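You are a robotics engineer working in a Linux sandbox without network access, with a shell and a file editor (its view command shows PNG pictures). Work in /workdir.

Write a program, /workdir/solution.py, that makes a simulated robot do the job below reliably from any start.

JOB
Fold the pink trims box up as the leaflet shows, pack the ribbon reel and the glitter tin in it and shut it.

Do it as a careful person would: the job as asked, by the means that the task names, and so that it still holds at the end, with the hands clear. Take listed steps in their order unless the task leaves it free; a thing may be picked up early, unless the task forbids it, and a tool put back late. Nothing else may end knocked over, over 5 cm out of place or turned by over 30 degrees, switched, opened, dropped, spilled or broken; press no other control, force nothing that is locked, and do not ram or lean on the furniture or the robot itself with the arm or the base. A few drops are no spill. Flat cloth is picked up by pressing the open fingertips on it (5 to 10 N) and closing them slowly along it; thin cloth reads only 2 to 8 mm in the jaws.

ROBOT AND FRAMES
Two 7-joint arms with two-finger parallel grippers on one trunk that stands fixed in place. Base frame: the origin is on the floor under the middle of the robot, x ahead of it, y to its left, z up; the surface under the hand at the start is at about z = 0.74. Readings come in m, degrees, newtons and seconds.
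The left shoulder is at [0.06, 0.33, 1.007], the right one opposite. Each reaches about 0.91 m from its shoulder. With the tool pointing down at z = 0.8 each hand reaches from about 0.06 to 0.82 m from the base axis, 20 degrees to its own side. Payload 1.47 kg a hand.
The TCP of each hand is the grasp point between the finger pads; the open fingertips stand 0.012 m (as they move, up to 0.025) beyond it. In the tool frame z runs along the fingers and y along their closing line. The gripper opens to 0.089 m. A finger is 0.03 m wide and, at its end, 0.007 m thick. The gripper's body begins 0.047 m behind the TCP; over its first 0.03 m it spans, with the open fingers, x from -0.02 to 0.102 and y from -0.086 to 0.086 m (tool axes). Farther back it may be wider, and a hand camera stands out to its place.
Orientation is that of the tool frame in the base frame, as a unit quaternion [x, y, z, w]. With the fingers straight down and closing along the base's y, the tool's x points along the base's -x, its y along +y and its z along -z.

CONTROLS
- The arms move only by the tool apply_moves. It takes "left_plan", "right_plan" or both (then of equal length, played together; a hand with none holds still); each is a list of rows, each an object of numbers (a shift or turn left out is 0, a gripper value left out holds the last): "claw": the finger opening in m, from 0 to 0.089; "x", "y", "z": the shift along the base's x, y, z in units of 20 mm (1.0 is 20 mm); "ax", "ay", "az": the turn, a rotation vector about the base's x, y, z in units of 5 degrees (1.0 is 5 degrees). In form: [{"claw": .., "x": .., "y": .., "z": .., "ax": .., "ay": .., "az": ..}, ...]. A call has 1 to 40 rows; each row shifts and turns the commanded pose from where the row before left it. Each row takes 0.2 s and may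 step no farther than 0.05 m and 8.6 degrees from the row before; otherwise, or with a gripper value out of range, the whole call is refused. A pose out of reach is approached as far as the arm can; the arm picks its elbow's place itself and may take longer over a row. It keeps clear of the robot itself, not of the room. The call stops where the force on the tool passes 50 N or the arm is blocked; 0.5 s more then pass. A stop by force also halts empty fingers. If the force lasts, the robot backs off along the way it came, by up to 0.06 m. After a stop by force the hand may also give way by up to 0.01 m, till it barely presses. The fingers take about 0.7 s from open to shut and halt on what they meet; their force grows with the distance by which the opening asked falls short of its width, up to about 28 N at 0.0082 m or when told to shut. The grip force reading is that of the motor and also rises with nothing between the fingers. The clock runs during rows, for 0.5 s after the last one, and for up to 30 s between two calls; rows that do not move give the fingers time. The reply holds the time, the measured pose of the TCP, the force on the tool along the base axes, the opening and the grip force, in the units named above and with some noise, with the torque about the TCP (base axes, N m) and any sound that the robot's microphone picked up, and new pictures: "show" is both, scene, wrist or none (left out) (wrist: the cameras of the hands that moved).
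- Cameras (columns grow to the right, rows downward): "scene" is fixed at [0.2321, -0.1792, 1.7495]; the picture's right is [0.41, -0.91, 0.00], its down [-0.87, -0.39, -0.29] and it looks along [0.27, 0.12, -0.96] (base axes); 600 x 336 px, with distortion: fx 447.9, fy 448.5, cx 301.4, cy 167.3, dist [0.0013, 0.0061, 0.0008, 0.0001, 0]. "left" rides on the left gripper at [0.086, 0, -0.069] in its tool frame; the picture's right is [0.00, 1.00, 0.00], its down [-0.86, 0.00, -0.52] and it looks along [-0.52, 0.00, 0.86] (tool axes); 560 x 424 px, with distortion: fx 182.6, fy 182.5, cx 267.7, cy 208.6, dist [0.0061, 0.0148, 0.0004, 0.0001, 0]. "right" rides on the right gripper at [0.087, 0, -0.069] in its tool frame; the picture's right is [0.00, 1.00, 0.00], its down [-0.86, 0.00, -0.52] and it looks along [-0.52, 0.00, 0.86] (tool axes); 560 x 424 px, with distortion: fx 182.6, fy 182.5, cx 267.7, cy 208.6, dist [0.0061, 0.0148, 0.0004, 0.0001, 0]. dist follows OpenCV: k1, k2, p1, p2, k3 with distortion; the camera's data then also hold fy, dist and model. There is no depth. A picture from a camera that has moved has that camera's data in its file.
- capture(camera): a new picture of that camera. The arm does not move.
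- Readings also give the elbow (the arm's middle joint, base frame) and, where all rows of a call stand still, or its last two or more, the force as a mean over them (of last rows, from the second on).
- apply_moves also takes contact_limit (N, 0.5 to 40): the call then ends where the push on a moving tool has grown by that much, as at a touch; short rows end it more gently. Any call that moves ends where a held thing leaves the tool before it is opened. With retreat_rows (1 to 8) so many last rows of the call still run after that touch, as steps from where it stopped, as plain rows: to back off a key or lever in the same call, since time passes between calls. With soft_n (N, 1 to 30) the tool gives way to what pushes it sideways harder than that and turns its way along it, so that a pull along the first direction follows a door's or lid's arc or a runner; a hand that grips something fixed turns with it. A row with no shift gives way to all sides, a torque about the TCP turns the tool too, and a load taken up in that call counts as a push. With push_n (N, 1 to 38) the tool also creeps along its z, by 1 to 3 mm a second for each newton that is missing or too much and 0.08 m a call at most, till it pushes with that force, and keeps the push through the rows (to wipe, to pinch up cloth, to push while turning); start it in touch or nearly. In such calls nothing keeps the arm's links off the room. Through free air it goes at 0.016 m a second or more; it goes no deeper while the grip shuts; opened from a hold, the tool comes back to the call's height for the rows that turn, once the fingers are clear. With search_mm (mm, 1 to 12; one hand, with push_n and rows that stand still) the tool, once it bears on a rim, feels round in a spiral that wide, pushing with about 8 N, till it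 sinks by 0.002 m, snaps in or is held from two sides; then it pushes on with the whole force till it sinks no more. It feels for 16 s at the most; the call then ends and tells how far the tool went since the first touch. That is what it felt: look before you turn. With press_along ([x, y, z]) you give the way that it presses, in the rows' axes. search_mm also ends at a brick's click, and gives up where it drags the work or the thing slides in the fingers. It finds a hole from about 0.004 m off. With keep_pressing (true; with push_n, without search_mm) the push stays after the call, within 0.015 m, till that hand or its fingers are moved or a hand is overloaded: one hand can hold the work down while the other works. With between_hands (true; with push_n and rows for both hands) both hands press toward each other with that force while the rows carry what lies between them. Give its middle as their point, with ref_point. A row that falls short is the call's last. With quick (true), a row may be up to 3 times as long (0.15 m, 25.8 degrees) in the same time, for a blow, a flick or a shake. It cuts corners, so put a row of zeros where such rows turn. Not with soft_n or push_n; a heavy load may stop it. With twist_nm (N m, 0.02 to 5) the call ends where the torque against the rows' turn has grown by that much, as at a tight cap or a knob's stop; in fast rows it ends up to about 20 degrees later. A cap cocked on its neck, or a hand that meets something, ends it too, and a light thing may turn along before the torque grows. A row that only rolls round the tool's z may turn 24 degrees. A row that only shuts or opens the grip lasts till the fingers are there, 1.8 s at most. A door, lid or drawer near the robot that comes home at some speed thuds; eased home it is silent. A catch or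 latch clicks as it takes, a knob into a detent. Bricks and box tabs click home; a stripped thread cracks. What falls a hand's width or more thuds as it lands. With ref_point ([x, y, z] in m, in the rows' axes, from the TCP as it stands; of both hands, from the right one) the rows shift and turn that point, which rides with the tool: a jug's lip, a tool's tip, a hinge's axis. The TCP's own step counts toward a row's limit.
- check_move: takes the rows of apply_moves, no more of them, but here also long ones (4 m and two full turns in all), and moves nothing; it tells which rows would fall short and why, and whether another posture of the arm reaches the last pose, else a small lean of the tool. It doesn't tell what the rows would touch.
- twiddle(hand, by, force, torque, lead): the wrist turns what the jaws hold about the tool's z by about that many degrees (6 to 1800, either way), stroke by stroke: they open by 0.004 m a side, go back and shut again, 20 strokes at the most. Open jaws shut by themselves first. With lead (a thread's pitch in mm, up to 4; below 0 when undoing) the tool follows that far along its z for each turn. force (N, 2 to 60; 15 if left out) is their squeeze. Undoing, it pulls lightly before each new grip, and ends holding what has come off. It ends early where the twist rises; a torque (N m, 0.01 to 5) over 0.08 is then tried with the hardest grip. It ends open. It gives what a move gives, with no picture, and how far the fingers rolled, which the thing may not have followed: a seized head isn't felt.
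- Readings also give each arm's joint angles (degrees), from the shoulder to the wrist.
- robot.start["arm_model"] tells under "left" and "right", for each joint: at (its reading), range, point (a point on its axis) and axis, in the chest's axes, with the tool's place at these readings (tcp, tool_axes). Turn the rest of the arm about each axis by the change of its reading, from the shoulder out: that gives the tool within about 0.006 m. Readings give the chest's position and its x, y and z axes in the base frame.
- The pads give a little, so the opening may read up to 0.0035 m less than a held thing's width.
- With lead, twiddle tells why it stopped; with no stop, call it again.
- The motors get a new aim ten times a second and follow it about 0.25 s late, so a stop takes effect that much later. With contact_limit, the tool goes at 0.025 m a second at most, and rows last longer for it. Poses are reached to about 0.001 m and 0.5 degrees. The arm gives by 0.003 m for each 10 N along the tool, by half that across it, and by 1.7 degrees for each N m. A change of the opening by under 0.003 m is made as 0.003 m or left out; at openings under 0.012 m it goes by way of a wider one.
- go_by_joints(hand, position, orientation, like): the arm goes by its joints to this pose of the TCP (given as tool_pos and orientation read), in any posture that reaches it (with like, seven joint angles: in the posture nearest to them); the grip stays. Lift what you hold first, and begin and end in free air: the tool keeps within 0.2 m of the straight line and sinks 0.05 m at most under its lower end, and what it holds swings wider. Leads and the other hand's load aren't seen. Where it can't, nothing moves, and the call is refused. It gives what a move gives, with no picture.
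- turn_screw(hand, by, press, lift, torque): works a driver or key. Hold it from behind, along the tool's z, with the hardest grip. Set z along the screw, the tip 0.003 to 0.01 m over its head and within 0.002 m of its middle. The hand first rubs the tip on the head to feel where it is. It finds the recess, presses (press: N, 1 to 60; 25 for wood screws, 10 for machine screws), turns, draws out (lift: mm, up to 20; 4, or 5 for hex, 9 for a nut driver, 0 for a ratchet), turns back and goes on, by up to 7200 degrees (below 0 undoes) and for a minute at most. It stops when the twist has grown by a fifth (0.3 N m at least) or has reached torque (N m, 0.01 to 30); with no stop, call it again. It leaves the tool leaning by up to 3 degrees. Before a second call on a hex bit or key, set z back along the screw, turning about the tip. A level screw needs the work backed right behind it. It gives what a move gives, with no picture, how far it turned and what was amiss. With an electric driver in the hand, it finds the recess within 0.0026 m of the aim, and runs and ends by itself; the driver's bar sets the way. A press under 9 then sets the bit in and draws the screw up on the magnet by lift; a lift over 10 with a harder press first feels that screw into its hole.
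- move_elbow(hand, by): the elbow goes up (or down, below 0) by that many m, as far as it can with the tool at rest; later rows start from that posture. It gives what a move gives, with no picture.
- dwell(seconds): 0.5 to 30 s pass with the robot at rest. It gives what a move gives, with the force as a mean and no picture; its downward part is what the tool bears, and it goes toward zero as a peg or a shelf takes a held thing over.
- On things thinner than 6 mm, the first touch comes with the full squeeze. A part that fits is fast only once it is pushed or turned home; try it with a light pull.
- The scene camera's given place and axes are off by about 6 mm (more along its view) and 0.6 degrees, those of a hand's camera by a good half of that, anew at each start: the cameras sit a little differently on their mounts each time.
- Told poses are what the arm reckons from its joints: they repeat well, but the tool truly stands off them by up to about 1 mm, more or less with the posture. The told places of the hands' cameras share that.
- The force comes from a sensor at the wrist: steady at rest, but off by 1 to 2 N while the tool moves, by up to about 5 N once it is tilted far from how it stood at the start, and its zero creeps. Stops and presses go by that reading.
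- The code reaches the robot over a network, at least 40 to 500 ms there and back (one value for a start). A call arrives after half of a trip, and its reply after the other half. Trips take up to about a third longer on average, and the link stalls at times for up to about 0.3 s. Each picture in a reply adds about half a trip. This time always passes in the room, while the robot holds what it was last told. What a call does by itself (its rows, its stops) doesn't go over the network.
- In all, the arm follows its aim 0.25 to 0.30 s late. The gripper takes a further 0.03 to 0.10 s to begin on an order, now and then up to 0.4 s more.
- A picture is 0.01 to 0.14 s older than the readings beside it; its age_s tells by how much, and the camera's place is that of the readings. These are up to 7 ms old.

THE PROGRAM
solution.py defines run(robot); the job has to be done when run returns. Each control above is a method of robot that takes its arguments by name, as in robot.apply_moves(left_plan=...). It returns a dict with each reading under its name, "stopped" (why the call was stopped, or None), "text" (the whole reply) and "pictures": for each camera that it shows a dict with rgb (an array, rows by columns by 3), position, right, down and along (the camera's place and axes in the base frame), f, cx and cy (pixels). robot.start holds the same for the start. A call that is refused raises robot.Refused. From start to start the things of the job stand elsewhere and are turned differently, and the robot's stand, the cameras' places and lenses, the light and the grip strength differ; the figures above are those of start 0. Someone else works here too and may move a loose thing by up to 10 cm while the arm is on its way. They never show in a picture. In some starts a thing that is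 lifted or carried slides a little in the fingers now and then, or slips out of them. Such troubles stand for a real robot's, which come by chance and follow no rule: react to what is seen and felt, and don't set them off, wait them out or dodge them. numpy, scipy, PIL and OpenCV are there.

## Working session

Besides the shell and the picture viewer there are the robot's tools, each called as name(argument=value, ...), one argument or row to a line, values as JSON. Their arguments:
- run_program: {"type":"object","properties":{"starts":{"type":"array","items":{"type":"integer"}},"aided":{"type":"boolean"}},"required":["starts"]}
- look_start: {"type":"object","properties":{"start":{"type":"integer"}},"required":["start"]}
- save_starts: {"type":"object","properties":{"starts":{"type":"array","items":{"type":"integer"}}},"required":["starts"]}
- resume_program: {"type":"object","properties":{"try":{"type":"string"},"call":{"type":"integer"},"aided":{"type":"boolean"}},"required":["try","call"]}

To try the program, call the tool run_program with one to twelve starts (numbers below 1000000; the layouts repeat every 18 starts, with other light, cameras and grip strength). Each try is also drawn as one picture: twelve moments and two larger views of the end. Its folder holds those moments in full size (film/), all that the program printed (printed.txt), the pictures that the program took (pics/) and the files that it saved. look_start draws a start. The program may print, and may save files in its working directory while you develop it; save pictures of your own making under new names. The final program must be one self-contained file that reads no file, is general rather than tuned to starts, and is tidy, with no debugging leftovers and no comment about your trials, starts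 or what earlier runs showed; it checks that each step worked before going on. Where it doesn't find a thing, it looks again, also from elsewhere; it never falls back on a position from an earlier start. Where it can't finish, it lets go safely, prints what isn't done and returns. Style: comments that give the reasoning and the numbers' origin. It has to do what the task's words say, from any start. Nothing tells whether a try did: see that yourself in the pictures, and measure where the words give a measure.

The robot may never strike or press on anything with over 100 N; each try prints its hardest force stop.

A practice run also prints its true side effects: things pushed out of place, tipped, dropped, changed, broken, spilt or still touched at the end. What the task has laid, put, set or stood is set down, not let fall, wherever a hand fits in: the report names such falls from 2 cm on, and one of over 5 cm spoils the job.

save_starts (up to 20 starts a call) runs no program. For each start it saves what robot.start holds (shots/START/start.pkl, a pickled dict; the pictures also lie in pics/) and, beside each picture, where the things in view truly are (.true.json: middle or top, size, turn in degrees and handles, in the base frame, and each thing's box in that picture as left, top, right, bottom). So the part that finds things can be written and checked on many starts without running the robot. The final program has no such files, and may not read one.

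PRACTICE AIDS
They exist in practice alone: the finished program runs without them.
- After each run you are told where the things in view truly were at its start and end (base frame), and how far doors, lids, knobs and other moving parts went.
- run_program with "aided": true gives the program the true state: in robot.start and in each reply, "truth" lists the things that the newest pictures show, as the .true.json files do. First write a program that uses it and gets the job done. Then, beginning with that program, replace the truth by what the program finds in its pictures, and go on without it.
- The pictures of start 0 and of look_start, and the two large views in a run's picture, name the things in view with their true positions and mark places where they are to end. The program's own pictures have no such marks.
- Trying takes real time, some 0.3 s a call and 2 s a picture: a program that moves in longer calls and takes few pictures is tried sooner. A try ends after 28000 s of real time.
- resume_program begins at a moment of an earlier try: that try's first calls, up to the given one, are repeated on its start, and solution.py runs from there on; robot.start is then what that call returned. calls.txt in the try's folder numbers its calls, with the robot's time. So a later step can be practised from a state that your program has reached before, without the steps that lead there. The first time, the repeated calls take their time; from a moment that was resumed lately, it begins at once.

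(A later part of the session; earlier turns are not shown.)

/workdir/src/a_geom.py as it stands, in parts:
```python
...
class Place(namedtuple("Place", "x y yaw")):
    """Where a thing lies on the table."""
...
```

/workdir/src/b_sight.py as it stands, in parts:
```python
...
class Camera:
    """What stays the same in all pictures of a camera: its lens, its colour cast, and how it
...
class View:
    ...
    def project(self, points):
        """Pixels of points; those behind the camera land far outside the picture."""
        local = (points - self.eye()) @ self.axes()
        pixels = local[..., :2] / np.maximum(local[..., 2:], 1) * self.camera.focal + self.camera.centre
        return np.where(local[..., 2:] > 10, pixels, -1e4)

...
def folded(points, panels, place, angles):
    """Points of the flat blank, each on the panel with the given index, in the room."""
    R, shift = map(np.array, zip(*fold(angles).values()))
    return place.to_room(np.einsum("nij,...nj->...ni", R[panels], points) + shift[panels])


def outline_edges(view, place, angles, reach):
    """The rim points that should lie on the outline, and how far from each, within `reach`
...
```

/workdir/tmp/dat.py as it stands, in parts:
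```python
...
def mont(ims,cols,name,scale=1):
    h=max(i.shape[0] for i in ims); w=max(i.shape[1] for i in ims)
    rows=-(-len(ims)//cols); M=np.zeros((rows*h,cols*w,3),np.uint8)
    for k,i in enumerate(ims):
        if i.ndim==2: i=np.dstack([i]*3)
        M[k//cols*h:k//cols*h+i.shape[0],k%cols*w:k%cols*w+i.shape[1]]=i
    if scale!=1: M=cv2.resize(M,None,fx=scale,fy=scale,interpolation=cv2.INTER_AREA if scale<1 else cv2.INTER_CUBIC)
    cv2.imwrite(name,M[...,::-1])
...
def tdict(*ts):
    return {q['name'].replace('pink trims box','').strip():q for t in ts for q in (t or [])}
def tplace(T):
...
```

```bash
cd /workdir; cat runs/055_start0/dev.txt | cut -c1-230
```

```text
#0 ===== find the box 0 real 0 sim 0
#1   r jump [-50 -36  -2 147  -1  70 -51]
#2   l jump [ -5 -49   0 153   0  76  -5]
#3 found box [ 537.8 -186.2  167.8] 0.99
#3 found leaflet [ 716.4 -168.4   -2.4] 0.85
#4   l jump [ 44  36   0  66  12  68 131]
#6   l jump [ -5 -49   0 154   0  76  -4]
#7   l jump [ 45  30   1  75   8  62 148]
#9   l jump [ -5 -49   0 153   0  76  -5]
#10   l jump [  56   35    2   68  -12   67 -133]
#12   l jump [ -5 -49   0 153   0  76  -5]
#13   r jump [  7   0   4 117   0  64  10]
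#15   r jump [-50 -37  -2 147  -1  70 -51]
#16   r jump [   5    1    5  116    0   63 -110]
#18   r jump [-50 -36  -2 147  -1  70 -50]
#19   r jump [  6   1   5 115   0  64 131]
#20 calib 537 -192 167.8 share 0.99/1229 err[-0.2  0.5] 0.2 | 
#20 found leaflet [ 710.5 -175.2   -1.2] 0.74
#20 found board [476.2 116.7  51.4] 0.96 err [-0.8  0.7] true z 3 tilt 0
#21   r jump [-50 -36  -2 146  -1  70 -51]
#22   l jump [ 25  -1   4 124   0  57  28]
#23 found board [476.1 117.1  49.5] 1.00 err [-0.9  1.1] true z 3 tilt 0
#23 ===== fold up a side 0 real 56 sim 62
#23 plan left hinge[91.5 25. ] along[0. 1.] cam[0. 1.] score 26 spare 33 hold [-30.  40.   3.] z[ 60. -35. -72.] x[-64. -74. -18.]
#24   l jump [ -4 -49   0 153   0  75  -4]
#25   r tip[212.5 422.8 217.9] e[-0.2  0.4  0.2] F[ 0.1 -0.2 -0.2] w0
#26   r jump [ -5  42   2  81  25  93 -43]
#27 glance 537 -192 167.8 share 0.92/69 err[-0.6  0.8] 0.1
#28   r tip[-18.3  48.8  71.1] e[-0.3  0.5  0. ] F[ 0.1 -0.1  0. ] w0
#29   r tip[-18.6  48.5  12.5] e[-0.6  0.2  0.4] F[-0.   0.2  0.1] w0
#30   r tip[-18.9  48.8   6.7] e[-0.9  0.6 -5.5] F[ 7.2  3.4 22.3] w0
#31   r tip[-19.   48.8   6.6] e[-3.4 -1.6  0. ] F[ 0.7  0.5 18.9] w0
#32   l jump [ 55  34   2  94  -8  42 -46]
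#33 glance 538 -190 167.9 share 0.94/94 err[-0.8 -1.4] 0.1
#34   l tip[107.2  29.   86.8] e[-0.5  0.2  0.5] F[-0.3  0.3  0. ] w89
#35   l tip[110.4  28.6  17.2] e[-0.5 -0.   0.7] F[-0.7  0.4 -0.4] w89
#36   l tip[108.2  29.    9.3] e[-0.5  0.2  0.2] F[-0.6  0.2  0.4] w89
#37   l tip[108.6  29.    9.3] e[-0.2  0.2  1. ] F[-1.   0.2  1.3] w89
#38   l tip[101.1  29.5   8.8] e[3.2 0.9 0.2] F[ 5.3 -0.3  2.5] w89
#39   l tip[22.  25.7 55. ] e[ 1.   0.6 -0.1] F[2.9 0.5 0.4] w89
#41   l tip[73.1 25.3 56.5] e[-0.7  0.3  0.1] F[-0.3  0.3 -0.2] w89
#42   l tip[ 73.6  24.4 128.8] e[-0.2 -0.6 -0.2] F[ 0.   0.4 -0.5] w89
#43   l jump [ -5 -49   0 153   0  76  -4]
#44   r tip[-14.1  52.2 101.2] e[  4.4   0.8 -12.7] F[-0.1  0.1  0. ] w0
#45   r jump [-50 -36  -2 147  -1  70 -51]
#47   r tip[213.4 424.5 229.2] e[ 0.2  0.1 -0.7] F[-0.2 -0.  -0.1] w89
#48   r jump [  6   0   5 116   0  64  26]
#49 survey 538 -192 167.8 share 0.99/452 err[-0.2  0.4] 0.2 | RS=79/76 | best 80:30 77:0 90:-91
#49 ===== fold up the left side 0 real 120 sim 125
#49 plan right hinge[-91.5  25. ] along[-0.  1.] cam[ 0. -1.] score 27 spare 35 hold [30.  0.  3.] z[  0.  69. -72.] x[-71. -51. -49.]
#50   r jump [-50 -36  -2 146  -1  70 -50]
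#51   l tip[ 347.1 -479.5  217.9] e[-0.7  0.1  0.2] F[-0.7  0.5 -0.2] w0
#52   l jump [38 35  2 94 59 45 31]
#53 glance 538 -192 167.8 share 0.99/109 err[ 0.3 -0. ] 0.2
#54   l tip[36.6  9.6 74.9] e[-0.4 -0.5  0.1] F[-0.4  0.  -0.1] w0
#55   l tip[37.1  9.8 15.6] e[ 0.1 -0.3 -0.2] F[-0.3  0.1 -0.2] w0
#56   l tip[34.5 11.1 10.3] e[-2.3  0.9 -5.7] F[ 6.  -3.2 19.4] w0
#57   l tip[34.2 11.3 10.3] e[-3.3  1.7 -0.1] F[-0.6  0.2 18.8] w0
#58   r jump [  8  36   1  81  -1  73 -74]
#59 glance 541 -196 167.6 share 0.96/104 err[-1.   1.4] 0.0
#60   r tip[-108.    28.9  115.1] e[-0.2  0.1 -0.3] F[-0.4  0.   0. ] w89
#61   r tip[-110.2   28.6   15.5] e[ 0.6 -0.2 -1. ] F[-0.2 -0.5 -0.3] w89
#62   r tip[-109.7   28.6    9.6] e[-0.9 -0.2  0.6] F[ 0.2 -0.2  1.9] w89
#63   r tip[-100.8   29.1   10.2] e[-2.7  0.4  0.8] F[-6.2 -0.3 -0.1] w89
#64   r tip[-22.4  25.8  55.7] e[-1.4  0.9  0.6] F[-2.4  0.9  1.1] w89
#66   r tip[-73.5  24.9  55.8] e[ 0.4 -0.  -0.6] F[ 0.  -0.6 -0.2] w89
#67   r tip[-73.8  25.3 129.8] e[0.2 0.3 0.2] F[ 0.   0.  -0.1] w89
#68   r jump [-50 -36  -2 147  -1  70 -51]
#69   l tip[44.3  6.  95.8] e[  5.7  -2.3 -17.7] F[-0.5  0.4 -0.2] w0
#70   l jump [ -4 -49   0 154   0  75  -5]
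#72   r jump [  6   1   4 116   0  64  25]
#73 survey 540 -195 167.3 share 0.99/440 err[-0.7  0.5] 0.2 | RS=79/76 LS=80/76 | best 80:138 77:0 90:-410
#73 ===== fold in the right front ear 0 real 182 sim 188
#73 plan left  score 31 spare 35 hold [91.5 30.  28. ] z[  0. -53. -85.] x[  0.  85. -53.]
#74   r jump [-50 -36  -2 147  -1  70 -50]
#75   r tip[211.8 422.6 220.1] e[-0.5  0.2 -0.3] F[0.1 0.  0.1] w56
#76   r jump [  4  -9   2 149  50  41  69]
#77 glance 541 -194 167.2 share 0.89/95 err[-1.5 -0.8] 0.1
#78   r tip[94.  30.5 72.9] e[-0.4  0.5 -0.1] F[0.  0.3 0.4] w56
#79   r tip[93.8 29.8 27.8] e[-0.7 -0.2 -0.2] F[0.3 0.3 0.3] w56
#80   r tip[90.7 29.8 28.1] e[-0.7 -0.1  0.4] F[0.3 0.3 0.8] w3
#81   l jump [  46   22    1  104    0   54 -146]
#82 glance 541 -195 167.3 share 0.94/104 err[-0.2 -0.2] 0.2
#83   l tip[125.5 -93.4 107.3] e[-0.   0.7  0.2] F[-0.4  0.5 -0.6] w0
#84   l tip[ 52.  -49.9  22. ] e[-0.3  0.6  0.1] F[-0.7 -0.3 -0.2] w0
#86   l tip[  68.8 -102.9   21.7] e[ 0.7  0.2 -0.2] F[-0.6  0.8 -0.6] w0
#87   l tip[  68.  -102.7  112.4] e[-0.   0.4 -0.3] F[-0.4  0.7 -0.5] w0
#88   l jump [ -5 -49   0 153   0  76  -5]
#89   r tip[91.2 29.2 29.2] e[-0.5 -0.2  0.4] F[0.4 0.1 0.2] w46
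#90   r tip[ 91.6  29.9 114.2] e[-0.   0.4 -0.4] F[0.2 0.6 0.2] w46
#91   r jump [-50 -36  -2 146  -1  70 -51]
#93   r tip[213.2 422.1 230. ] e[-0.6 -0.2  0.1] F[0.2 0.3 0. ] w89
#94   r jump [  5   1   6 116   0  64  26]
#95 survey 542 -196 167.4 share 0.99/427 err[-0.6  0.4] 0.2 | RS=80/76 RFE=82/80 LS=80/76 | best 81:0 80:-2 90:-4
#95 ===== fold in the right back ear 0 real 246 sim 241
#95 plan right  score 31 spare 34 hold [ 91.5 -30.   28. ] z[  0.  34. -94.] x[  0. -94. -34.]
#96   r jump [-50 -36  -2 146  -1  70 -51]
#97   l tip[ 354.3 -479.4  220.2] e[-0.5  0.2 -0.2] F[-0.3  0.5 -0.7] w56
#98   l jump [ 44  26   2 102  24  43 106]
#99 glance 541 -193 167.7 share 0.94/102 err[ 0.9 -1.9] 0.5
#100   l tip[ 94.9 -29.7  73.2] e[0.4 0.4 0.2] F[-0.4  0.5 -0.4] w56
#101   l tip[ 94.3 -30.   27.9] e[-0.2  0.  -0.1] F[-0.3  0.8 -1. ] w56
#102   l tip[ 91.3 -29.7  27.8] e[-0.3  0.2  0.1] F[-0.8  0.9  0.4] w3
#103   r tip[214.7 423.  217.9] e[-0.4  0.3  0.2] F[ 0.  -0.1  0. ] w0
#104   r jump [ 11 -16   0 150   0  46 -21]
#105 glance 541 -194 167.6 share 0.98/80 err[-1.6  0.2] -0.1
#106   r tip[123.3  94.7 112.3] e[ 0.4 -0.4 -0.1] F[-0.1 -0.   0. ] w0
#107   r tip[59.9 40.3 22. ] e[-0.2 -0.3 -0. ] F[-0.3  0.8  0.6] w0
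#109   r tip[ 67.5 103.3  22. ] e[-0.6  0.1 -0. ] F[ 0.3 -0.3  0. ] w0
#110   r tip[ 68.1 103.4 112.2] e[ 0.   0.2 -0.4] F[ 0.3 -0.  -0.7] w0
#111   r jump [-50 -37  -2 147  -1  70 -51]
#112   l tip[ 91.9 -30.8  28.9] e[-0.5 -0.1 -0. ] F[ 0.   0.4 -0.7] w46
#113   l tip[ 92.7 -30.6 112.8] e[ 0.3  0.  -0.7] F[-0.5  0.4 -0.8] w46
#114   l jump [ -4 -49   0 153   0  75  -5]
#116   r tip[215.6 422.2 230.1] e[-0.3 -0.3  0.2] F[0.1 0.  0.1] w89
#117   r jump [  7   1   4 115   0  64  26]
#118 survey 541 -194 167.8 share 0.96/436 err[-0.5  0.3] 0.1 | RS=80/77 RBE=92/89 RFE=82/80 LS=79/76 | best 100:3 110:2 120:2
#118 ===== fold in the left front ear 0 real 302 sim 291
#118 plan left  score 17 spare 27 hold [-91.5  15.   28. ] z[  0. -34. -94.] x[  0.  94. -34.]
#119   r jump [-50 -37  -2 147  -1  70 -51]
#120   r tip[216.  421.6 220.5] e[-0.2 -0.4  0.1] F[ 0.3 -0.3 -0.2] w56
#121   r jump [  2  23   2 106  25  49  90]
#122 glance 541 -195 167.7 share 0.98/78 err[-1.2  1.6] 0.0
#123   r tip[-94.9  14.7  73. ] e[-0.4 -0.4  0.1] F[ 0.  -0.2  0. ] w56
#124   r tip[-94.9  14.8  27.7] e[-0.3 -0.4 -0.2] F[0.1 0.  0.1] w56
#125   r tip[-91.9  14.7  27.6] e[-0.5 -0.3 -0.2] F[0.2 0.  0.2] w3
#126   l tip[ 351.6 -480.5  217.5] e[-0.1  0.5 -0.2] F[-0.1  0.7 -0.6] w0
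#127   l jump [34 57  0 51  9 53 63]
#128 glance 542 -194 167.9 share 0.81/103 err[-0.5 -0.5] 0.0
#129   l tip[-131.3  -89.   114.1] e[-0.3  0.7 -0.1] F[ 0.3  0.7 -0.6] w0
#130   l tip[-56.8 -45.   23.4] e[0.3 1.  0.4] F[ 0.4 -0.2 -0.6] w0
#132   l tip[ -73.2 -100.    22.9] e[-0.6  0.6 -0.1] F[-0.1  0.8 -0.7] w0
#133   l tip[ -72.3 -100.4  113.7] e[ 0.3  0.2 -0.5] F[-0.4  0.4 -0.4] w0
#134   l jump [ -4 -49   0 154   0  75  -4]
#135   r tip[-91.6  16.7  28.8] e[-0.3 -0.3 -0.2] F[-0.   0.1  0.1] w46
#136   r tip[-90.8  16.7 112.7] e[ 0.4 -0.4 -1.1] F[ 0.4 -0.1 -0.1] w46
#137   r jump [-50 -37  -2 147  -1  70 -50]
#139   r tip[217.8 420.8 229.8] e[-0.3 -0.7  0.1] F[0.1 0.  0.1] w88
#140   r jump [  5   1   6 115   0  64  26]
#141 survey 541 -195 167.9 share 0.96/431 err[-0.7  0.4] 0.1 | RS=80/76 RBE=92/89 RFE=82/80 LS=80/77 LFE=82/80 | best 80:0 81:0 90:-0
#141 ===== fold in the left back ear 0 real 353 sim 343
#141 plan right  score 13 spare 19 hold [-91.5 -15.   28. ] z[  0.  69. -72.] x[  0. -72. -69.]
#142   r jump [-50 -37  -2 146  -1  70 -51]
#143   l tip[ 349.7 -481.6  219.8] e[ 0.1  0.5 -0.6] F[-0.6  0.6 -0.6] w56
#144   l jump [31 63  1 45 46 63 91]
#145 glance 542 -196 167.5 share 0.86/119 err[-1.7  2. ] -0.4
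#146   l tip[-94.7 -14.3  74.1] e[-0.3  0.7  1. ] F[-0.5  0.2 -0.4] w56
#147   l tip[-94.1 -15.2  28. ] e[ 0.3 -0.1 -0. ] F[-0.2  0.3 -0.2] w56
#148   l tip[-91.6 -14.9  27.4] e[-0.  -0.  -0.3] F[-0.7  0.4 -0.6] w3
#149   r tip[215.7 420.3 218. ] e[-0.2 -0.4  0.3] F[ 0.4 -0.5  0. ] w0
#150   r jump [ 1 26  0 97  0 57 59]
#151 glance 543 -193 167.1 share 0.95/148 err[-1.5  1.2] -0.2
#152   r tip[-122.5   96.2  112.6] e[0.3 0.9 0.1] F[ 0.1 -0.3 -0.1] w0
#153   r tip[-60.   41.3  21.7] e[ 0.2  0.5 -0.2] F[0.8 0.1 0.4] w0
#155   r tip[-68.1 103.7  21.6] e[-0.1  0.4 -0.3] F[ 0.2 -0.6  0.1] w0
#156   r tip[-67.4 103.  112.4] e[ 0.5 -0.3 -0.5] F[ 0.6 -0.2  0.3] w0
#157   r jump [-50 -36  -2 147  -1  70 -51]
#158   l tip[-90.7 -13.   28.4] e[ 0.2  0.2 -0.3] F[-0.4  0.  -0.4] w46
#159   l tip[-91.2 -13.2 131. ] e[-0.3  0.   0.5] F[-0.5  0.3 -0.4] w46
#160   l jump [ -4 -49   0 154   0  75  -5]
#162   r tip[213.5 425.  229.7] e[-0.4  0.  -0.2] F[ 0.3 -0.5  0.1] w89
#163   r jump [  6   1   5 115   0  64  26]
#164 survey 542 -192 167.4 share 0.95/446 err[-0.4  0.4] 0.2 | RS=79/76 RBE=92/89 RFE=82/80 LS=81/77 LBE=90/89 LFE=82/80 | best 100:3 110:2 120:2
#164 ===== raise the front wall 0 real 402 sim 398
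#164 plan left hinge[-15.  -71.5] along[-1. -0.] cam[-1. -0.] score 24 spare 34 hold [-91.5   0.   26. ] z[  0. -34. -94.] x[  0.  94. -34.]
#165   r jump [-50 -36  -2 147  -1  70 -51]
#166   r tip[214.6 424.4 220.5] e[-0.2 -0.4  0.1] F[ 0.4 -0.2  0.2] w56
#167   r jump [  4  23   1 105  25  48  91]
#168 glance 542 -195 167.4 share 0.93/78 err[-1.   2.9] 0.2
#169   r tip[-94.8   0.8  71.5] e[-0.3  0.7  0.6] F[0.3 0.3 0. ] w56
#170   r tip[-94.6   1.   25.7] e[-0.2  0.9 -0.2] F[ 0.4 -0.   0.1] w56
#171   r tip[-91.1   0.7  26. ] e[0.5 0.7 0.2] F[ 0.  -0.2 -0.1] w3
#172   l tip[ 354.8 -479.   229.9] e[-0.   0.2 -0. ] F[-0.4  0.4 -0.5] w89
#173   l jump [32 36  2 84  8 53 22]
#174 glance 542 -191 167.6 share 0.88/120 err[ 0.2 -1. ] -0.0
#175   l tip[ -18.4 -145.2  120.2] e[ 0.3  0.7 -0.6] F[-0.3  0.5 -0.7] w89
#176   l tip[ -19.6 -148.3   16.9] e[-1.   0.4  0.5] F[-0.8  0.3 -0.4] w89
#177   l tip[ -19.  -146.5    9.3] e[-0.4  0.2  0.3] F[-0.4  0.3 -0.3] w89
#178   l tip[ -19.1 -146.7    9. ] e[-0.4  0.   0.6] F[-0.3  0.3  1.1] w89
#179   l tip[ -18.4 -138.4    8.8] e[ 0.3 -1.5  0.2] F[-0.1 -2.2  0.6] w89
#180   l tip[ -18.5 -138.3    8.7] e[ 0.2 -2.3  0.1] F[ 0.7 -3.4  1.2] w89
#181   l tip[-14.7 -29.6 119.1] e[ 0.4  0.2 -0.1] F[-1.  -1.1 -0.4] w89
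#182   l tip[ -15.1 -120.1   63.1] e[-0.1  0.2 -0.5] F[-0.2  0.3 -0.5] w89
#183   l tip[ -15.  -120.7  190.8] e[-0.  -0.4 -0.2] F[-0.4  0.4  0. ] w89
#184   l jump [ -4 -49   0 153   0  76  -5]
#185   r tip[-92.9   4.5  27.2] e[-0.   0.4  0.2] F[ 0.6 -0.2  0.5] w46
#186   r tip[-92.4   4.4 170. ] e[ 0.5  0.3 -0.2] F[0.2 0.  0. ] w46
#187   r jump [-50 -37  -2 147  -1  70 -51]
#189   r tip[215.2 424.5 229.6] e[-0.1 -0.3 -0.3] F[ 0.4 -0.3  0. ] w89
#190   r jump [  6   1   5 115   0  64  26]
#191 survey 542 -193 167.9 share 0.97/444 err[-0.5  0.6] 0.2 | FW=41/39 RS=78/74 RBE=92/88 RFE=81/80 LS=80/77 LBE=90/89 LFE=82/81 | best 40:11 42:0 50:-118
#191 ===== roll the inner wall over 0 real 448 sim 455
#191 plan left  score 16 spare 35 hold [91.5 18.  26. ] z[  0. -53. -85.] x[  0.  85. -53.]
#192   r jump [-50 -37  -2 147  -1  70 -51]
#193   r tip[218.6 422.1 220. ] e[ 0.2 -0.1 -0.4] F[ 0.3 -0.3  0.5] w56
#194   r jump [  5 -10   2 147  48  43  73]
#195 glance 542 -194 167.5 share 0.82/83 err[-0.5  2. ] -0.2
#196   r tip[93.4 18.3 70.5] e[-1.1  0.4 -0.5] F[0.1 0.3 0.1] w56
#197   r tip[94.3 17.7 25.9] e[-0.2 -0.2 -0.1] F[0.6 0.1 0.3] w56
#198   r tip[91.8 17.5 25. ] e[ 0.3 -0.3 -0.7] F[0.5 0.1 0.3] w3
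#199   l tip[ 354.1 -479.   217.5] e[ 0.  -0.2 -0.2] F[-0.6  0.4 -0.6] w0
#200   l jump [ 27  23   1 102  24  52  91]
#201 glance 538 -195 167.8 share 0.90/163 err[2.2 3.5] 0.3
#202   l tip[  40.6 -182.3  129.2] e[ 0.6  0.4 -0.1] F[-0.6  0.2 -0.5] w0
#203   l tip[  39.3 -182.5   50.1] e[-0.7  0.2 -0. ] F[-0.7  0.3 -0.3] w0
#204   l tip[  40.  -137.    76.5] e[-0.  -1.  -0.2] F[-0.7 -0.5 -0.9] w0 FW=60 IW=2 LBE=89 LFE=81 LS=76 RBE=88 RFE=88 RS=90 WT=2
#205   l tip[  39.8 -112.7   86. ] e[-0.3 -0.2 -0.5] F[-0.6 -1.1 -0.4] w0 FW=75 IW=2 LBE=89 LFE=85 LS=75 RBE=88 RFE=89 RS=90 WT=3
#206   l tip[ 40.3 -88.8  92. ] e[ 0.3 -0.9 -0.4] F[-0.4 -1.1 -0.3] w0 FW=89 IW=3 LBE=89 LFE=89 LS=75 RBE=88 RFE=90 RS=90 WT=4
#207   l tip[ 39.3 -71.   96.2] e[-0.5 -2.4 -0.3] F[-0.2 -3.1  0. ] w0 FW=91 IW=12 LBE=89 LFE=93 LS=75 RBE=88 RFE=90 RS=90 WT=14
#208   l tip[ 38.8 -53.6  86.7] e[-1.2 -1.3  1.4] F[ 0.1 -2.8  1.3] w0 FW=91 IW=14 LBE=89 LFE=98 LS=76 RBE=88 RFE=90 RS=90 WT=35
#209   l tip[ 39.1 -30.6  77.8] e[-0.8 -0.8  1.8] F[-0.6 -0.4  2.2] w0 FW=90 IW=12 LBE=89 LFE=104 LS=80 RBE=88 RFE=91 RS=90 WT=57
#210   l tip[ 38.9 -10.3  60.5] e[-1.  -0.6  2.5] F[-1.  -1.7  2.5] w0 FW=90 IW=14 LBE=89 LFE=104 LS=86 RBE=88 RFE=90 RS=90 WT=72
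#211   l tip[39.2 -9.7 48.8] e[-0.8  0.6  2.8] F[-0.4 -0.6  3.2] w0 FW=90 IW=13 LBE=89 LFE=101 LS=90 RBE=88 RFE=90 RS=90 WT=85
#212   l tip[ 39.6 -12.4  38. ] e[-0.3  1.3  2.4] F[-0.9  0.7  2.8] w0 FW=90 IW=14 LBE=89 LFE=94 LS=90 RBE=88 RFE=90 RS=90 WT=97
#213   l tip[ 40.2 -16.9  28.9] e[0.3 3.  2.6] F[-1.   2.7  2.5] w0 FW=90 IW=24 LBE=89 LFE=92 LS=90 RBE=88 RFE=90 RS=90 WT=98
#214   l tip[ 40.7 -24.1  20.7] e[1.  3.8 1.9] F[-1.3  3.2  2. ] w0 FW=90 IW=37 LBE=89 LFE=90 LS=90 RBE=88 RFE=90 RS=90 WT=98
#215   l tip[ 41.4 -33.2  14.6] e[1.5 4.2 0.8] F[-1.2  4.2  0.1] w0 FW=90 IW=51 LBE=89 LFE=90 LS=90 RBE=88 RFE=90 RS=90 WT=98
#216   l tip[ 42.1 -41.9  12.6] e[2.3 5.7 0.4] F[-0.8  6.3 -0.4] w0 FW=90 IW=61 LBE=89 LFE=90 LS=90 RBE=88 RFE=90 RS=90 WT=97
#217   l tip[ 42.1 -44.   13.3] e[2.3 6.7 0.7] F[-0.8  7.3  0.3] w0 FW=89 IW=63 LBE=89 LFE=90 LS=90 RBE=88 RFE=90 RS=90 WT=97
#218   l tip[ 42.8 -45.4  13.9] e[2.9 8.2 0.9] F[-0.6  8.8 -0.5] w0 FW=89 IW=63 LBE=89 LFE=90 LS=90 RBE=88 RFE=90 RS=90 WT=97 tilt1
#219   l tip[ 43.4 -46.9  14.8] e[3.5 9.8 1.4] F[-0.4 10.3 -0.6] w0 FW=89 IW=64 LBE=89 LFE=90 LS=90 RBE=88 RFE=90 RS=90 WT=96 tilt1
#220   l tip[ 43.8 -49.   15.5] e[ 3.8 10.7  1.7] F[ 0.2 12.  -1. ] w0 FW=89 IW=64 LBE=89 LFE=90 LS=90 RBE=88 RFE=90 RS=90 WT=96 tilt1
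#221   l tip[ 44.4 -50.5  15.9] e[ 4.4 12.2  1.7] F[ 0.  13.6 -0.9] w0 FW=89 IW=64 LBE=89 LFE=90 LS=90 RBE=88 RFE=90 RS=90 WT=96 tilt1
#222   l tip[ 44.9 -52.   16.5] e[ 4.8 13.7  1.9] F[ 0.3 15.3 -1.2] w0 FW=89 IW=65 LBE=89 LFE=90 LS=90 RBE=88 RFE=90 RS=90 WT=96 tilt1
#223   l tip[ 45.1 -52.8  17. ] e[ 4.9 15.8  2. ] F[-0.  16.8 -1.4] w0 FW=89 IW=66 LBE=89 LFE=90 LS=90 RBE=88 RFE=90 RS=90 WT=95 tilt1
#224   l tip[ 45.6 -54.5  17.4] e[ 5.3 17.2  2. ] F[ 0.1 18.6 -1.5] w0 FW=89 IW=67 LBE=89 LFE=90 LS=90 RBE=88 RFE=90 RS=90 WT=94 tilt2
#225   l tip[ 45.4 -58.   18.6] e[ 5.1 16.7  2.8] F[ 0.2 17.7 -0.1] w0 BW=1 FW=89 IW=80 LBE=89 LFE=90 LS=90 RBE=88 RFE=90 RS=90 WT=85 tilt2
#226   l tip[ 41.1 -47.1  15.9] e[ 0.9  3.3 -0. ] F[-0.6  4.4  0.2] w0 FW=89 IW=81 LBE=89 LFE=90 LS=90 RBE=88 RFE=90 RS=90 WT=84 tilt1
#227   l tip[ 40.9 -51.1 165.3] e[ 0.7 -0.6 -0.4] F[-0.4  0.1 -0.7] w0
#228   l jump [ -5 -49   0 154   0  76  -5]
#229   r tip[88.3 16.4 26.3] e[-0.3 -0.  -0.5] F[0.5 0.2 0.5] w46
#230   r tip[ 89.1  16.6 168.9] e[0.5 0.1 0.5] F[0.5 0.1 0.2] w46
#231   r jump [-50 -36  -2 147  -1  70 -51]
#233   r tip[214.5 419.  229.5] e[-0.1 -0.6 -0.4] F[ 0.2 -0.3  0.3] w89
#234   r jump [  6   0   5 116   0  64  26]
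#235 survey 543 -193 167.6 share 0.97/490 err[-0.7  0.6] 0.1 | FW=49/52 WT=60/56 IW=39/44 RS=80/77 RBE=92/88 RFE=90/80 LS=81/77 LBE=90/89 LFE=90/80 | best 45/55/35:857 60/55/35:790 75/30/10:653
#235 ===== roll the inner wall over 1 real 531 sim 529
#235 plan left  score 3 spare 35 hold [91.5 18.  26. ] z[  0. -53. -85.] x[  0.  85. -53.]
#236   r jump [-50 -36  -2 146  -1  70 -51]
#237   r tip[216.2 423.8 220.1] e[-0.6  0.5 -0.3] F[ 0.5 -0.4  0.3] w56
#238   r jump [  4 -11   2 146  47  45  75]
#239 glance 528 -212 168.3 share 0.46/89 err[ 9.8 22.2] 0.7
#239 MISS the box is not where it was
#240   r jump [-50 -36  -2 146  -1  70 -51]
#242   r tip[216.3 423.1 230.4] e[-0.5 -0.3  0.5] F[ 0.4 -0.4  0.3] w89
#243   r jump [  5   1   6 115   0  64  26]
#244 survey 543 -193 167.6 share 0.97/489 err[-0.8  0.4] 0.2 | FW=49/52 WT=59/56 IW=39/44 RS=80/77 RBE=92/88 RFE=90/80 LS=81/77 LBE=90/89 LFE=90/80
#244 ===== roll the inner wall over 2 real 543 sim 547
#245   r jump [-50 -37  -2 147  -1  70 -51]
#245 ===== end real 545 sim 550
```

```bash
cd /workdir; grep -n "glance\|survey\|=====\|MISS\|::" runs/055_start2/dev.txt | cut -d: -f2- | cut -c1-200 | head -60;  sed -n '/roll the inner wall over 0/,$p' runs/055_start2/dev.txt | grep -v "jump" | cut -c1-170
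```

```text
#0 ===== find the box 0 real 0 sim 0
#23 ===== fold up a side 0 real 53 sim 54
#27 glance 459 -152 169.8 share 0.91/83 err[ 0.7 -3.5] 0.5
#33 glance 459 -155 169.2 share 0.94/82 err[ 0.2 -0.3] -0.1
#49 survey 459 -155 169.2 share 0.94/441 err[ 0.6 -0.6] 0.0 | RS=79/76 | best 80:8 77:0 70:-125
#49 ===== fold up the left side 0 real 116 sim 114
#53 glance 460 -156 169.0 share 0.92/92 err[-0.2 -0.3] -0.2
#59 glance 461 -156 169.1 share 0.97/111 err[-0.1 -1. ] -0.1
#73 survey 459 -156 169.0 share 0.94/426 err[ 0.7 -0.1] -0.0 | RS=79/76 LS=80/77 | best 80:112 77:0 70:-390
#73 ===== fold in the right front ear 0 real 174 sim 172
#77 glance 459 -155 168.9 share 0.97/96 err[ 0.3 -1.5] -0.1
#82 glance 458 -156 168.8 share 0.97/106 err[ 0.8 -0.5] -0.1
#95 survey 459 -156 168.9 share 0.94/413 err[ 0.3 -0.4] -0.1 | RS=79/76 RFE=81/79 LS=80/76 | best 81:0 80:-1 90:-6
#95 ===== fold in the right back ear 0 real 236 sim 220
#99 glance 459 -157 169.0 share 0.92/96 err[-0.1  0. ] 0.1
#105 glance 464 -152 168.4 share 0.66/90 err[-4.8 -5.4] -0.5
#118 survey 459 -155 168.9 share 0.98/417 err[ 0.5 -0.5] -0.0 | RS=80/76 RBE=88/85 RFE=81/79 LS=79/76 | best 88:0 90:0 80:-6
#118 ===== fold in the left front ear 0 real 293 sim 269
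#122 glance 458 -155 168.7 share 0.97/85 err[ 1.  -0.5] -0.2
#128 glance 460 -157 169.0 share 0.95/54 err[-1.4  0.1] 0.2
#141 survey 458 -156 168.7 share 0.94/413 err[ 0.3 -0.3] -0.1 | RS=79/76 RBE=88/85 RFE=81/78 LS=80/77 LFE=82/84 | best 110:3 100:2 120:2
#141 ===== fold in the left back ear 0 real 339 sim 317
#145 glance 460 -156 168.4 share 0.83/109 err[-1.5 -0.1] -0.3
#151 glance 460 -155 168.4 share 0.95/146 err[ 0.  -0.6] -0.4
#164 survey 459 -154 168.6 share 0.95/434 err[ 0.5 -0.8] -0.0 | RS=79/76 RBE=88/85 RFE=81/78 LS=81/77 LBE=100/89 LFE=82/84 | best 100:8 110:5 120:5
#164 ===== raise the front wall 0 real 385 sim 365
#168 glance 457 -155 168.4 share 0.87/85 err[2.1 0.7] -0.3
#174 glance 458 -155 168.3 share 0.87/125 err[0.1 0.4] -0.0
#190 survey 458 -155 168.2 share 0.97/434 err[0.6 0. ] 0.0 | FW=42/38 WT=-/5 RS=80/76 RBE=88/85 RFE=81/79 LS=80/76 LBE=100/89 LFE=82/84 | best 40:1 42:0 50:-95
#190 ===== roll the inner wall over 0 real 426 sim 415
#194 glance 458 -154 168.4 share 0.87/88 err[ 0.8 -0.9] 0.2
#200 glance 460 -161 167.9 share 0.89/162 err[-2.6  5.8] -0.4
#234 survey 461 -137 168.0 share 0.93/502 err[0.3 0.1] -0.1 | FW=49/51 WT=56/56 IW=38/37 RS=80/76 RBE=88/85 RFE=89/79 LS=81/77 LBE=100/68 LFE=90/84 | best 45/55/35:685 60/55/35:607 75/30/10:565
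#234 ===== roll the inner wall over 1 real 502 sim 480
#238 glance 460 -137 168.2 share 0.82/96 err[ 1.3 -0.1] 0.1
#243 glance 461 -137 167.8 share 0.94/120 err[-0.2 -0.4] -0.2
#277 survey 460 -137 168.2 share 0.82/473 err[ 0.2 -0.2] 0.0 | FW=19/19 WT=56/55 IW=40/37 RS=80/76 RBE=88/85 RFE=90/78 LS=81/77 LBE=100/69 LFE=89/67 | best 30/55/35:990 45/55/35:798 60/30/10:676
#277 ===== roll the inner wall over 2 real 571 sim 544
#278 ===== end real 573 sim 548
#190 ===== roll the inner wall over 0 real 426 sim 415
#190 plan left  score 16 spare 35 hold [-91.5  18.   26. ] z[  0. -53. -85.] x[  0.  85. -53.]
#192   r tip[130.7 440.7 220.7] e[ 0.1 -0.4  0.4] F[-0.2  0.2 -0.2] w56
#194 glance 458 -154 168.4 share 0.87/88 err[ 0.8 -0.9] 0.2
#195   r tip[-95.6  18.1  71.1] e[-1.1  0.1  0.2] F[-0.2  0.1  0. ] w56
#196   r tip[-95.   17.4  25.9] e[-0.6 -0.6 -0. ] F[-0.2 -0.   0.6] w56
#197   r tip[-91.8  17.7  25.6] e[-0.4 -0.1 -0.1] F[ 0.1 -0.2  0.3] w3
#198   l tip[ 256.4 -461.1  217.9] e[0.2 0.6 0.2] F[ 0.2 -0.3 -0.4] w0
#200 glance 460 -161 167.9 share 0.89/162 err[-2.6  5.8] -0.4
#201   l tip[ -40.6 -179.6  132.6] e[-0.6  0.4  0.3] F[-0.3  0.  -0.2] w0
#202   l tip[ -40.2 -180.    53.4] e[-0.2 -0.   0.3] F[-0.5  0.1  0.4] w0
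#203   l tip[ -40.2 -136.    76.1] e[-0.1  0.1 -0.6] F[-0.7 -0.9 -0.2] w0 FW=59 IW=2 LBE=89 LFE=88 LS=90 RBE=85 RFE=80 WT=6
#204   l tip[ -40.5 -112.7   86.6] e[-0.5 -0.3  0.1] F[ 0.4 -1.4 -0.6] w0 FW=74 IW=2 LBE=89 LFE=89 LS=90 RBE=85 RFE=84 WT=7
#205   l tip[-40.1 -87.5  92.7] e[-0.1  0.4  0.3] F[ 0.2 -2.1 -0.2] w0 FW=89 IW=3 LBE=89 LFE=90 LS=90 RBE=85 RFE=89 RS=74 WT=8
#206   l tip[-40.3 -70.   96.5] e[-0.4 -1.6 -0. ] F[ 0.2 -3.4  0.4] w0 FW=90 IW=11 LBE=89 LFE=90 LS=90 RBE=85 RFE=94 RS=74 WT=17
#207   l tip[-41.2 -52.8  86.1] e[-1.2 -0.8  0.8] F[ 0.2 -4.1  1.7] w0 FW=91 IW=14 LBE=89 LFE=91 LS=90 RBE=85 RFE=100 RS=75 WT=38
#208   l tip[-41.2 -30.1  77.6] e[-1.1 -0.   1.6] F[-0.4 -1.1  2.7] w0 FW=91 IW=12 LBE=89 LFE=99 LS=90 RBE=85 RFE=105 RS=80 WT=57
#209   l tip[-40.8  -9.2  60.6] e[-0.7  0.4  2.6] F[-0.3 -2.5  3.5] w0 FW=91 IW=14 LBE=89 LFE=93 LS=90 RBE=85 RFE=104 RS=86 WT=72
#210   l tip[-40.7  -8.6  49.3] e[-0.5  1.5  3.3] F[-0.8 -1.8  3.3] w0 FW=91 IW=13 LBE=89 LFE=93 LS=90 RBE=85 RFE=101 RS=90 WT=85
#211   l tip[-40.8 -11.2  38.3] e[-0.6  2.6  2.7] F[-0.8  0.5  3. ] w0 FW=90 IW=14 LBE=89 LFE=90 LS=90 RBE=85 RFE=93 RS=90 WT=96
#212   l tip[-40.7 -16.1  28.7] e[-0.5  3.7  2.4] F[-0.4  2.   2.4] w0 FW=90 IW=24 LBE=89 LFE=90 LS=90 RBE=85 RFE=92 RS=90 WT=98
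#213   l tip[-39.5 -23.7  20.5] e[0.5 4.1 1.8] F[-0.9  2.7  2. ] w0 FW=90 IW=37 LBE=89 LFE=90 LS=90 RBE=85 RFE=91 RS=90 WT=98
#214   l tip[-39.3 -32.9  15. ] e[0.8 4.5 1.1] F[-1.   3.1  1. ] w0 FW=90 IW=50 LBE=89 LFE=90 LS=90 RBE=85 RFE=90 RS=90 WT=98
#215   l tip[-38.7 -42.   13. ] e[1.3 5.7 1. ] F[-1.   4.9  0. ] w0 FW=90 IW=61 LBE=89 LFE=90 LS=90 RBE=85 RFE=90 RS=90 WT=97
#216   l tip[-38.6 -44.2  13.3] e[1.4 6.6 0.9] F[-0.9  5.9 -0.1] w0 FW=89 IW=64 LBE=89 LFE=90 LS=90 RBE=85 RFE=90 RS=90 WT=96
#217   l tip[-38.5 -45.7  13.8] e[1.5 8.  1. ] F[-1.4  7.1 -0.5] w0 FW=89 IW=64 LBE=89 LFE=90 LS=90 RBE=85 RFE=90 RS=90 WT=96 tilt1
#218   l tip[-37.8 -47.   14.4] e[2.2 9.7 1.2] F[-2.   9.  -0.5] w0 FW=89 IW=64 LBE=89 LFE=90 LS=90 RBE=85 RFE=90 RS=90 WT=96 tilt1
#219   l tip[-38.  -48.8  15. ] e[ 1.9 11.   1.4] F[-1.9 10.4 -0.9] w0 FW=89 IW=64 LBE=89 LFE=90 LS=90 RBE=85 RFE=90 RS=90 WT=96 tilt1
#220   l tip[-37.8 -59.1  14.7] e[2.  4.  0.6] F[0.8 3.1 0. ] w0 BW=1 FW=89 IW=66 LBE=49 LFE=90 LS=90 RBE=85 RFE=90 RS=90 WT=95 tilt1
#221   l tip[-38.1 -60.9  14.8] e[1.6 5.3 0.4] F[0.9 4.5 0.2] w0 BW=1 FW=89 IW=66 LBE=48 LFE=90 LS=90 RBE=85 RFE=90 RS=90 WT=95 tilt1
#222   l tip[-37.7 -62.4  15.2] e[2.  6.8 0.4] F[ 0.5  5.7 -0.4] w0 BW=1 FW=89 IW=66 LBE=48 LFE=90 LS=90 RBE=85 RFE=90 RS=90 WT=95 tilt2
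#223   l tip[-37.4 -63.9  15.7] e[2.3 8.2 0.5] F[ 0.1  7.7 -0.2] w0 BW=1 FW=89 IW=66 LBE=47 LFE=90 LS=90 RBE=85 RFE=90 RS=90 WT=95 tilt2
#224   l tip[-37.4 -65.7  16.8] e[2.3 9.4 1.2] F[-0.1  9.8 -0.6] w0 BW=1 FW=89 IW=66 LBE=47 LFE=90 LS=90 RBE=85 RFE=90 RS=90 WT=94 tilt2
#225   l tip[-39.6 -49.8  16.1] e[0.1 0.8 0.4] F[-0.4  0.8  0.6] w0 BW=1 FW=88 IW=57 LBE=46 LFE=90 LS=90 RBE=85 RFE=90 RS=89 WT=93 tilt1
#226   l tip[-39.4 -49.7 165.8] e[0.2 0.8 0.5] F[-0.5 -0.2  0. ] w0
#228   r tip[-88.2  11.   26.8] e[-0. -0. -0.] F[0.1 0.2 0.4] w46
#229   r tip[-88.1  10.8 168.1] e[ 0.1 -0.2  0.3] F[ 0.4 -0.3  0. ] w46
#232   r tip[130.3 436.2 229.9] e[-0.6  0.2 -0. ] F[ 0.2  0.1 -0.2] w89
#234 survey 461 -137 168.0 share 0.93/502 err[0.3 0.1] -0.1 | FW=49/51 WT=56/56 IW=38/37 RS=80/76 RBE=88/85 RFE=89/79 LS=81/77 LBE=100/68 LFE=90/84 | best 45/55/35:685 60
#234 ===== roll the inner wall over 1 real 502 sim 480
#234 plan left  score 8 spare 35 hold [-91.5  18.   26. ] z[  0. -53. -85.] x[  0.  85. -53.]
#236   r tip[128.1 459.6 219.8] e[-0.3 -0.3 -0.6] F[-0.5 -0.1 -0.3] w56
#238 glance 460 -137 168.2 share 0.82/96 err[ 1.3 -0.1] 0.1
#239   r tip[-95.6  17.9  71.4] e[-1.1 -0.2  0.4] F[-0.2 -0.1  0.3] w56
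#240   r tip[-94.9  17.9  25.6] e[-0.4 -0.1 -0.4] F[ 0.2 -0.3  0.2] w56
#241   r tip[-91.7  17.4  25.6] e[-0.2 -0.6 -0.2] F[0.1 0.2 0.4] w3
#243 glance 461 -137 167.8 share 0.94/120 err[-0.2 -0.4] -0.2
#244   l tip[ -40.2 -176.4  138.9] e[-0.2 -0.4  0.2] F[-0.2 -0.5 -0.4] w0
#245   l tip[ -40.7 -175.9   57.2] e[-0.6  0.  -0.1] F[-0.7 -0.7 -0.3] w0
#246   l tip[ -39.9 -135.8   76.5] e[ 0.   0.2 -0.2] F[ 0.1 -0.8 -0.6] w0 FW=51 IW=37 LBE=68 LFE=87 LS=90 RBE=85 RFE=78 WT=56
#247   l tip[ -40.6 -112.5   86.8] e[-0.5 -0.2  0.3] F[-0.2 -0.5 -0.1] w0 FW=51 IW=37 LBE=68 LFE=87 LS=90 RBE=85 RFE=78 WT=56
#248   l tip[-39.8 -88.   93.2] e[ 0.2 -0.2  0.8] F[-0.2 -0.4 -0.3] w0 FW=51 IW=37 LBE=68 LFE=87 LS=90 RBE=85 RFE=78 RS=76 WT=56
#249   l tip[-40.4 -69.   96.3] e[-0.3 -0.4 -0.4] F[-0.4 -0.6 -0.2] w0 FW=51 IW=37 LBE=68 LFE=87 LS=90 RBE=85 RFE=78 RS=76 WT=56
#250   l tip[-40.7 -51.9  85.2] e[-0.5  0.3 -0.1] F[-0.3 -0.3 -0.3] w0 FW=51 IW=37 LBE=68 LFE=87 LS=90 RBE=85 RFE=78 RS=76 WT=56
#251   l tip[-40.2 -30.3  76.6] e[-0.2 -0.2  0.6] F[-0.  -0.3 -0.2] w0 FW=51 IW=38 LBE=68 LFE=87 LS=90 RBE=85 RFE=78 RS=76 WT=56
#252   l tip[-39.7  -9.7  57.9] e[ 0.5  0.  -0.1] F[ 0.3 -0.5 -0.5] w0 FW=51 IW=38 LBE=68 LFE=87 LS=90 RBE=85 RFE=78 RS=76 WT=56
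#253   l tip[-40.3 -10.4  45.6] e[-0.3 -0.1 -0.6] F[-0.2 -0.8  0. ] w0 FW=51 IW=38 LBE=68 LFE=87 LS=90 RBE=85 RFE=78 RS=76 WT=56
#254   l tip[-39.9 -13.5  35.1] e[ 0.2  0.5 -0.5] F[-0.  -0.8 -0.3] w0 FW=51 IW=38 LBE=68 LFE=87 LS=90 RBE=85 RFE=78 RS=76 WT=56
#255   l tip[-40.5 -20.1  26.7] e[-0.5 -0.2  0.4] F[ 0.4 -0.9  0.1] w0 FW=51 IW=38 LBE=68 LFE=87 LS=90 RBE=85 RFE=78 RS=76 WT=56
#256   l tip[-40.4 -28.   18.6] e[-0.4  0.2 -0.2] F[-0.3 -0.3 -0.3] w0 FW=51 IW=38 LBE=68 LFE=87 LS=90 RBE=85 RFE=78 RS=76 WT=56
#257   l tip[-40.5 -37.2  13.8] e[-0.5  0.3 -0.1] F[ 0.5 -0.4 -0.8] w0 FW=51 IW=38 LBE=68 LFE=87 LS=90 RBE=85 RFE=78 RS=76 WT=56
#258   l tip[-40.4 -47.4  13. ] e[-0.4  0.6  0.7] F[ 0.  -0.2 -0.4] w0 FW=51 IW=38 LBE=68 LFE=87 LS=90 RBE=85 RFE=78 RS=76 WT=56
#259   l tip[-40.6 -50.9  12.4] e[-0.7  0.1 -0.3] F[ 0.6 -0.7 -0.4] w0 FW=51 IW=38 LBE=68 LFE=87 LS=90 RBE=85 RFE=78 RS=76 WT=56
#260   l tip[-40.1 -53.6  13.2] e[-0.3  0.5  0.1] F[-0.  -0.3 -0.4] w0 FW=50 IW=37 LBE=68 LFE=87 LS=90 RBE=85 RFE=78 RS=76 WT=55
#261   l tip[-39.9 -55.8  13.6] e[-0.   1.3  0.1] F[-0.3  2.5 -0.5] w0 FW=47 IW=37 LBE=68 LFE=86 LS=90 RBE=85 RFE=78 RS=76 WT=55
#262   l tip[-39.4 -57.2  14.2] e[0.5 2.8 0.3] F[ 0.1  3.6 -0.2] w0 FW=44 IW=37 LBE=68 LFE=86 LS=89 RBE=85 RFE=78 RS=76 WT=55
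#263   l tip[-38.9 -59.   15.2] e[0.9 4.  1. ] F[0.1 5.1 0. ] w0 FW=41 IW=37 LBE=68 LFE=86 LS=89 RBE=85 RFE=78 RS=76 WT=55 tilt1
#264   l tip[-39.2 -61.1  15.4] e[0.6 5.  0.8] F[-0.5  6.7 -0.6] w0 FW=36 IW=37 LBE=68 LFE=85 LS=89 RBE=85 RFE=78 RS=76 WT=55 tilt1
#265   l tip[-38.6 -63.   15.7] e[1.1 6.1 0.7] F[-0.6  8.1 -0.9] w0 FW=30 IW=37 LBE=68 LFE=83 LS=89 RBE=85 RFE=78 RS=76 WT=55 tilt1
#266   l tip[-39.8 -70.1  16.3] e[-0.2  2.1  0.8] F[ 0.4  3.6 -0.2] w0 FW=9 IW=37 LBE=68 LFE=71 LS=89 RBE=85 RFE=78 RS=76 WT=55
#267   l tip[-40.4 -75.   16.5] e[-0.7  0.4  0.6] F[0.1 1.3 0.4] w0 FW=6 IW=37 LBE=69 LFE=64 LS=90 RBE=85 RFE=78 RS=76 WT=55
#268   l tip[-39.4 -50.5  15.7] e[ 0.2  0.1 -0.2] F[ 0.1 -0.4 -0.2] w0 FW=6 IW=37 LBE=69 LFE=64 LS=90 RBE=85 RFE=78 RS=76 WT=55
#269   l tip[-39.9 -50.5 165.6] e[-0.3  0.1 -0.3] F[ 0.3 -0.3 -0.9] w0
#271   r tip[-91.   18.   26.6] e[-0.3  0.  -0.3] F[ 0.1 -0.3 -0.1] w46
#272   r tip[-90.9  18.3 168.1] e[-0.2  0.2 -0.1] F[ 0.1 -0.2  0.1] w46
#275   l tip[ 259.8 -441.9  230. ] e[-0.3  0.   0.1] F[ 0.2 -0.1 -0.4] w89
#277 survey 460 -137 168.2 share 0.82/473 err[ 0.2 -0.2] 0.0 | FW=19/19 WT=56/55 IW=40/37 RS=80/76 RBE=88/85 RFE=90/78 LS=81/77 LBE=100/69 LFE=89/67 | best 30/55/35:990 4
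#277 ===== roll the inner wall over 2 real 571 sim 544
#278 ===== end real 573 sim 548
```

```bash
cd /workdir/tmp; cat > seen.py <<'E'
import sys; sys.path.insert(0,'/workdir/src')
from g_job import *
import b_sight,glob
from dat import mont
def load(f):
    d=pickle.load(open(f,'rb')); cams={}; VS=[]
    for v in d['views']:
        p=dict(v['pic']); p['rgb']=cv2.imdecode(p['png'],1)
        if v['cam'] not in cams:
            c=cams[v['cam']]=Camera(v['cam'],p); c.mount,c.grey=d['cams'][v['cam']]
        w=View(cams[v['cam']],p,v['balls']); w.rgb=p['rgb']; w.truth=v['truth']; w.name=v['cam']; VS.append(w)
    d['VS']=VS; d['T']=tdict(*[v.truth for v in VS]); d['B']=tplace(d['T']); d['box']=d['box'] and Place(*d['box'])
    return d
def overlay(w,box,angles,reach=3,k=2):
    im=cv2.remap(w.rgb,*w.camera.maps,cv2.INTER_LINEAR); im[~w.free]=im[~w.free]//2+np.uint8([0,0,90])
    im=cv2.resize(im,None,fx=k,fy=k,interpolation=cv2.INTER_CUBIC)
    pts,pan,nor,mis=outline_edges(w,box,angles,reach)
    for p,n,m in zip(w.project(folded(pts,pan,box,angles)),nor,mis):
        c=(0,0,255) if np.isnan(m) else (0,200,0) if abs(m)<1.5 else (255,255,0)
        cv2.circle(im,tuple(((p+0.5)*k).astype(int).tolist()),2,c,-1)
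    return im
def F(run,n): return glob.glob('/workdir/runs/%s/seen/%03d_*'%(run,n))[0]
E
python - <<'E'
from seen import *
ims=[]
for r,n in (('055_start2',200),('055_start2',105),('055_start2',27),('055_start0',239)):
    d=load(F(r,n)); A=dict(d['angles'])
    A.update({k:q['now'] for k,q in d['T'].items() if abs(q.get('now',0))>1})
    print(A, d['cams'])
    ims.append(overlay(d['VS'][0],d['B'],A,6)[:700])
mont(ims,2,'m.png',0.75)
E
```

```text
{'right side': 80, 'left side': 89.6, 'right front ear': 78.6, 'right back ear': 84.9, 'left front ear': 85.5, 'left back ear': 89.3, 'front wall': 37.1, 'inner wall': 1.3, 'wall top': 5.3} {'scene': (array([ 1. , -0. , -1.3,  0. ,  0. , -0.5]), array([ 0., -0.,  5.], dtype=float32)), 'left': (array([ 0.3,  2.4, -1. , -0.1, -0.3, -0.4]), array([ 0. , -0. ,  5.1], dtype=float32)), 'right': (array([ 1.9,  1.8, -5.4,  0.1, -0. ,  0.3]), array([ 0.1, -0. ,  5. ], dtype=float32))}
{'right side': 89.9, 'left side': 76.2, 'right front ear': 78.6} {'scene': (array([ 1. , -0. , -1.3,  0. ,  0. , -0.5]), array([ 0., -0.,  5.], dtype=float32)), 'left': (array([ 0.3,  2.4, -1. , -0.1, -0.3, -0.4]), array([ 0. , -0. ,  5.1], dtype=float32)), 'right': (array([ 1.9,  1.8, -5.4,  0.1, -0. ,  0.3]), array([ 0.1, -0. ,  5. ], dtype=float32))}
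{} {'scene': (array([ 1. , -0. , -1.3,  0. ,  0. , -0.5]), array([ 0., -0.,  5.], dtype=float32)), 'left': (array([ 0.3,  2.4, -1. , -0.1, -0.3, -0.4]), array([ 0. , -0. ,  5.1], dtype=float32)), 'right': (array([ 1.9,  1.8, -5.4,  0.1, -0. ,  0.3]), array([ 0.1, -0. ,  5. ], dtype=float32))}
{'right side': 76.7, 'left side': 76.8, 'right front ear': 79.8, 'right back ear': 88.5, 'left front ear': 80.5, 'left back ear': 89.1, 'front wall': 51.5, 'wall top': 56.4, 'inner wall': 43.9} {'scene': (array([ 2.8,  1.9,  4.3, -0.2,  0.2, -0.2]), array([0., 0., 5.], dtype=float32)), 'left': (array([-0.5,  0.6, -7.9,  0.2, -0. , -0.5]), array([ 0.1, -0. ,  5.1], dtype=float32)), 'right': (array([ 1.4,  0.1,  1.5,  0.2, -0.5,  0.2]), array([ 0., -0.,  5.], dtype=float32))}
```

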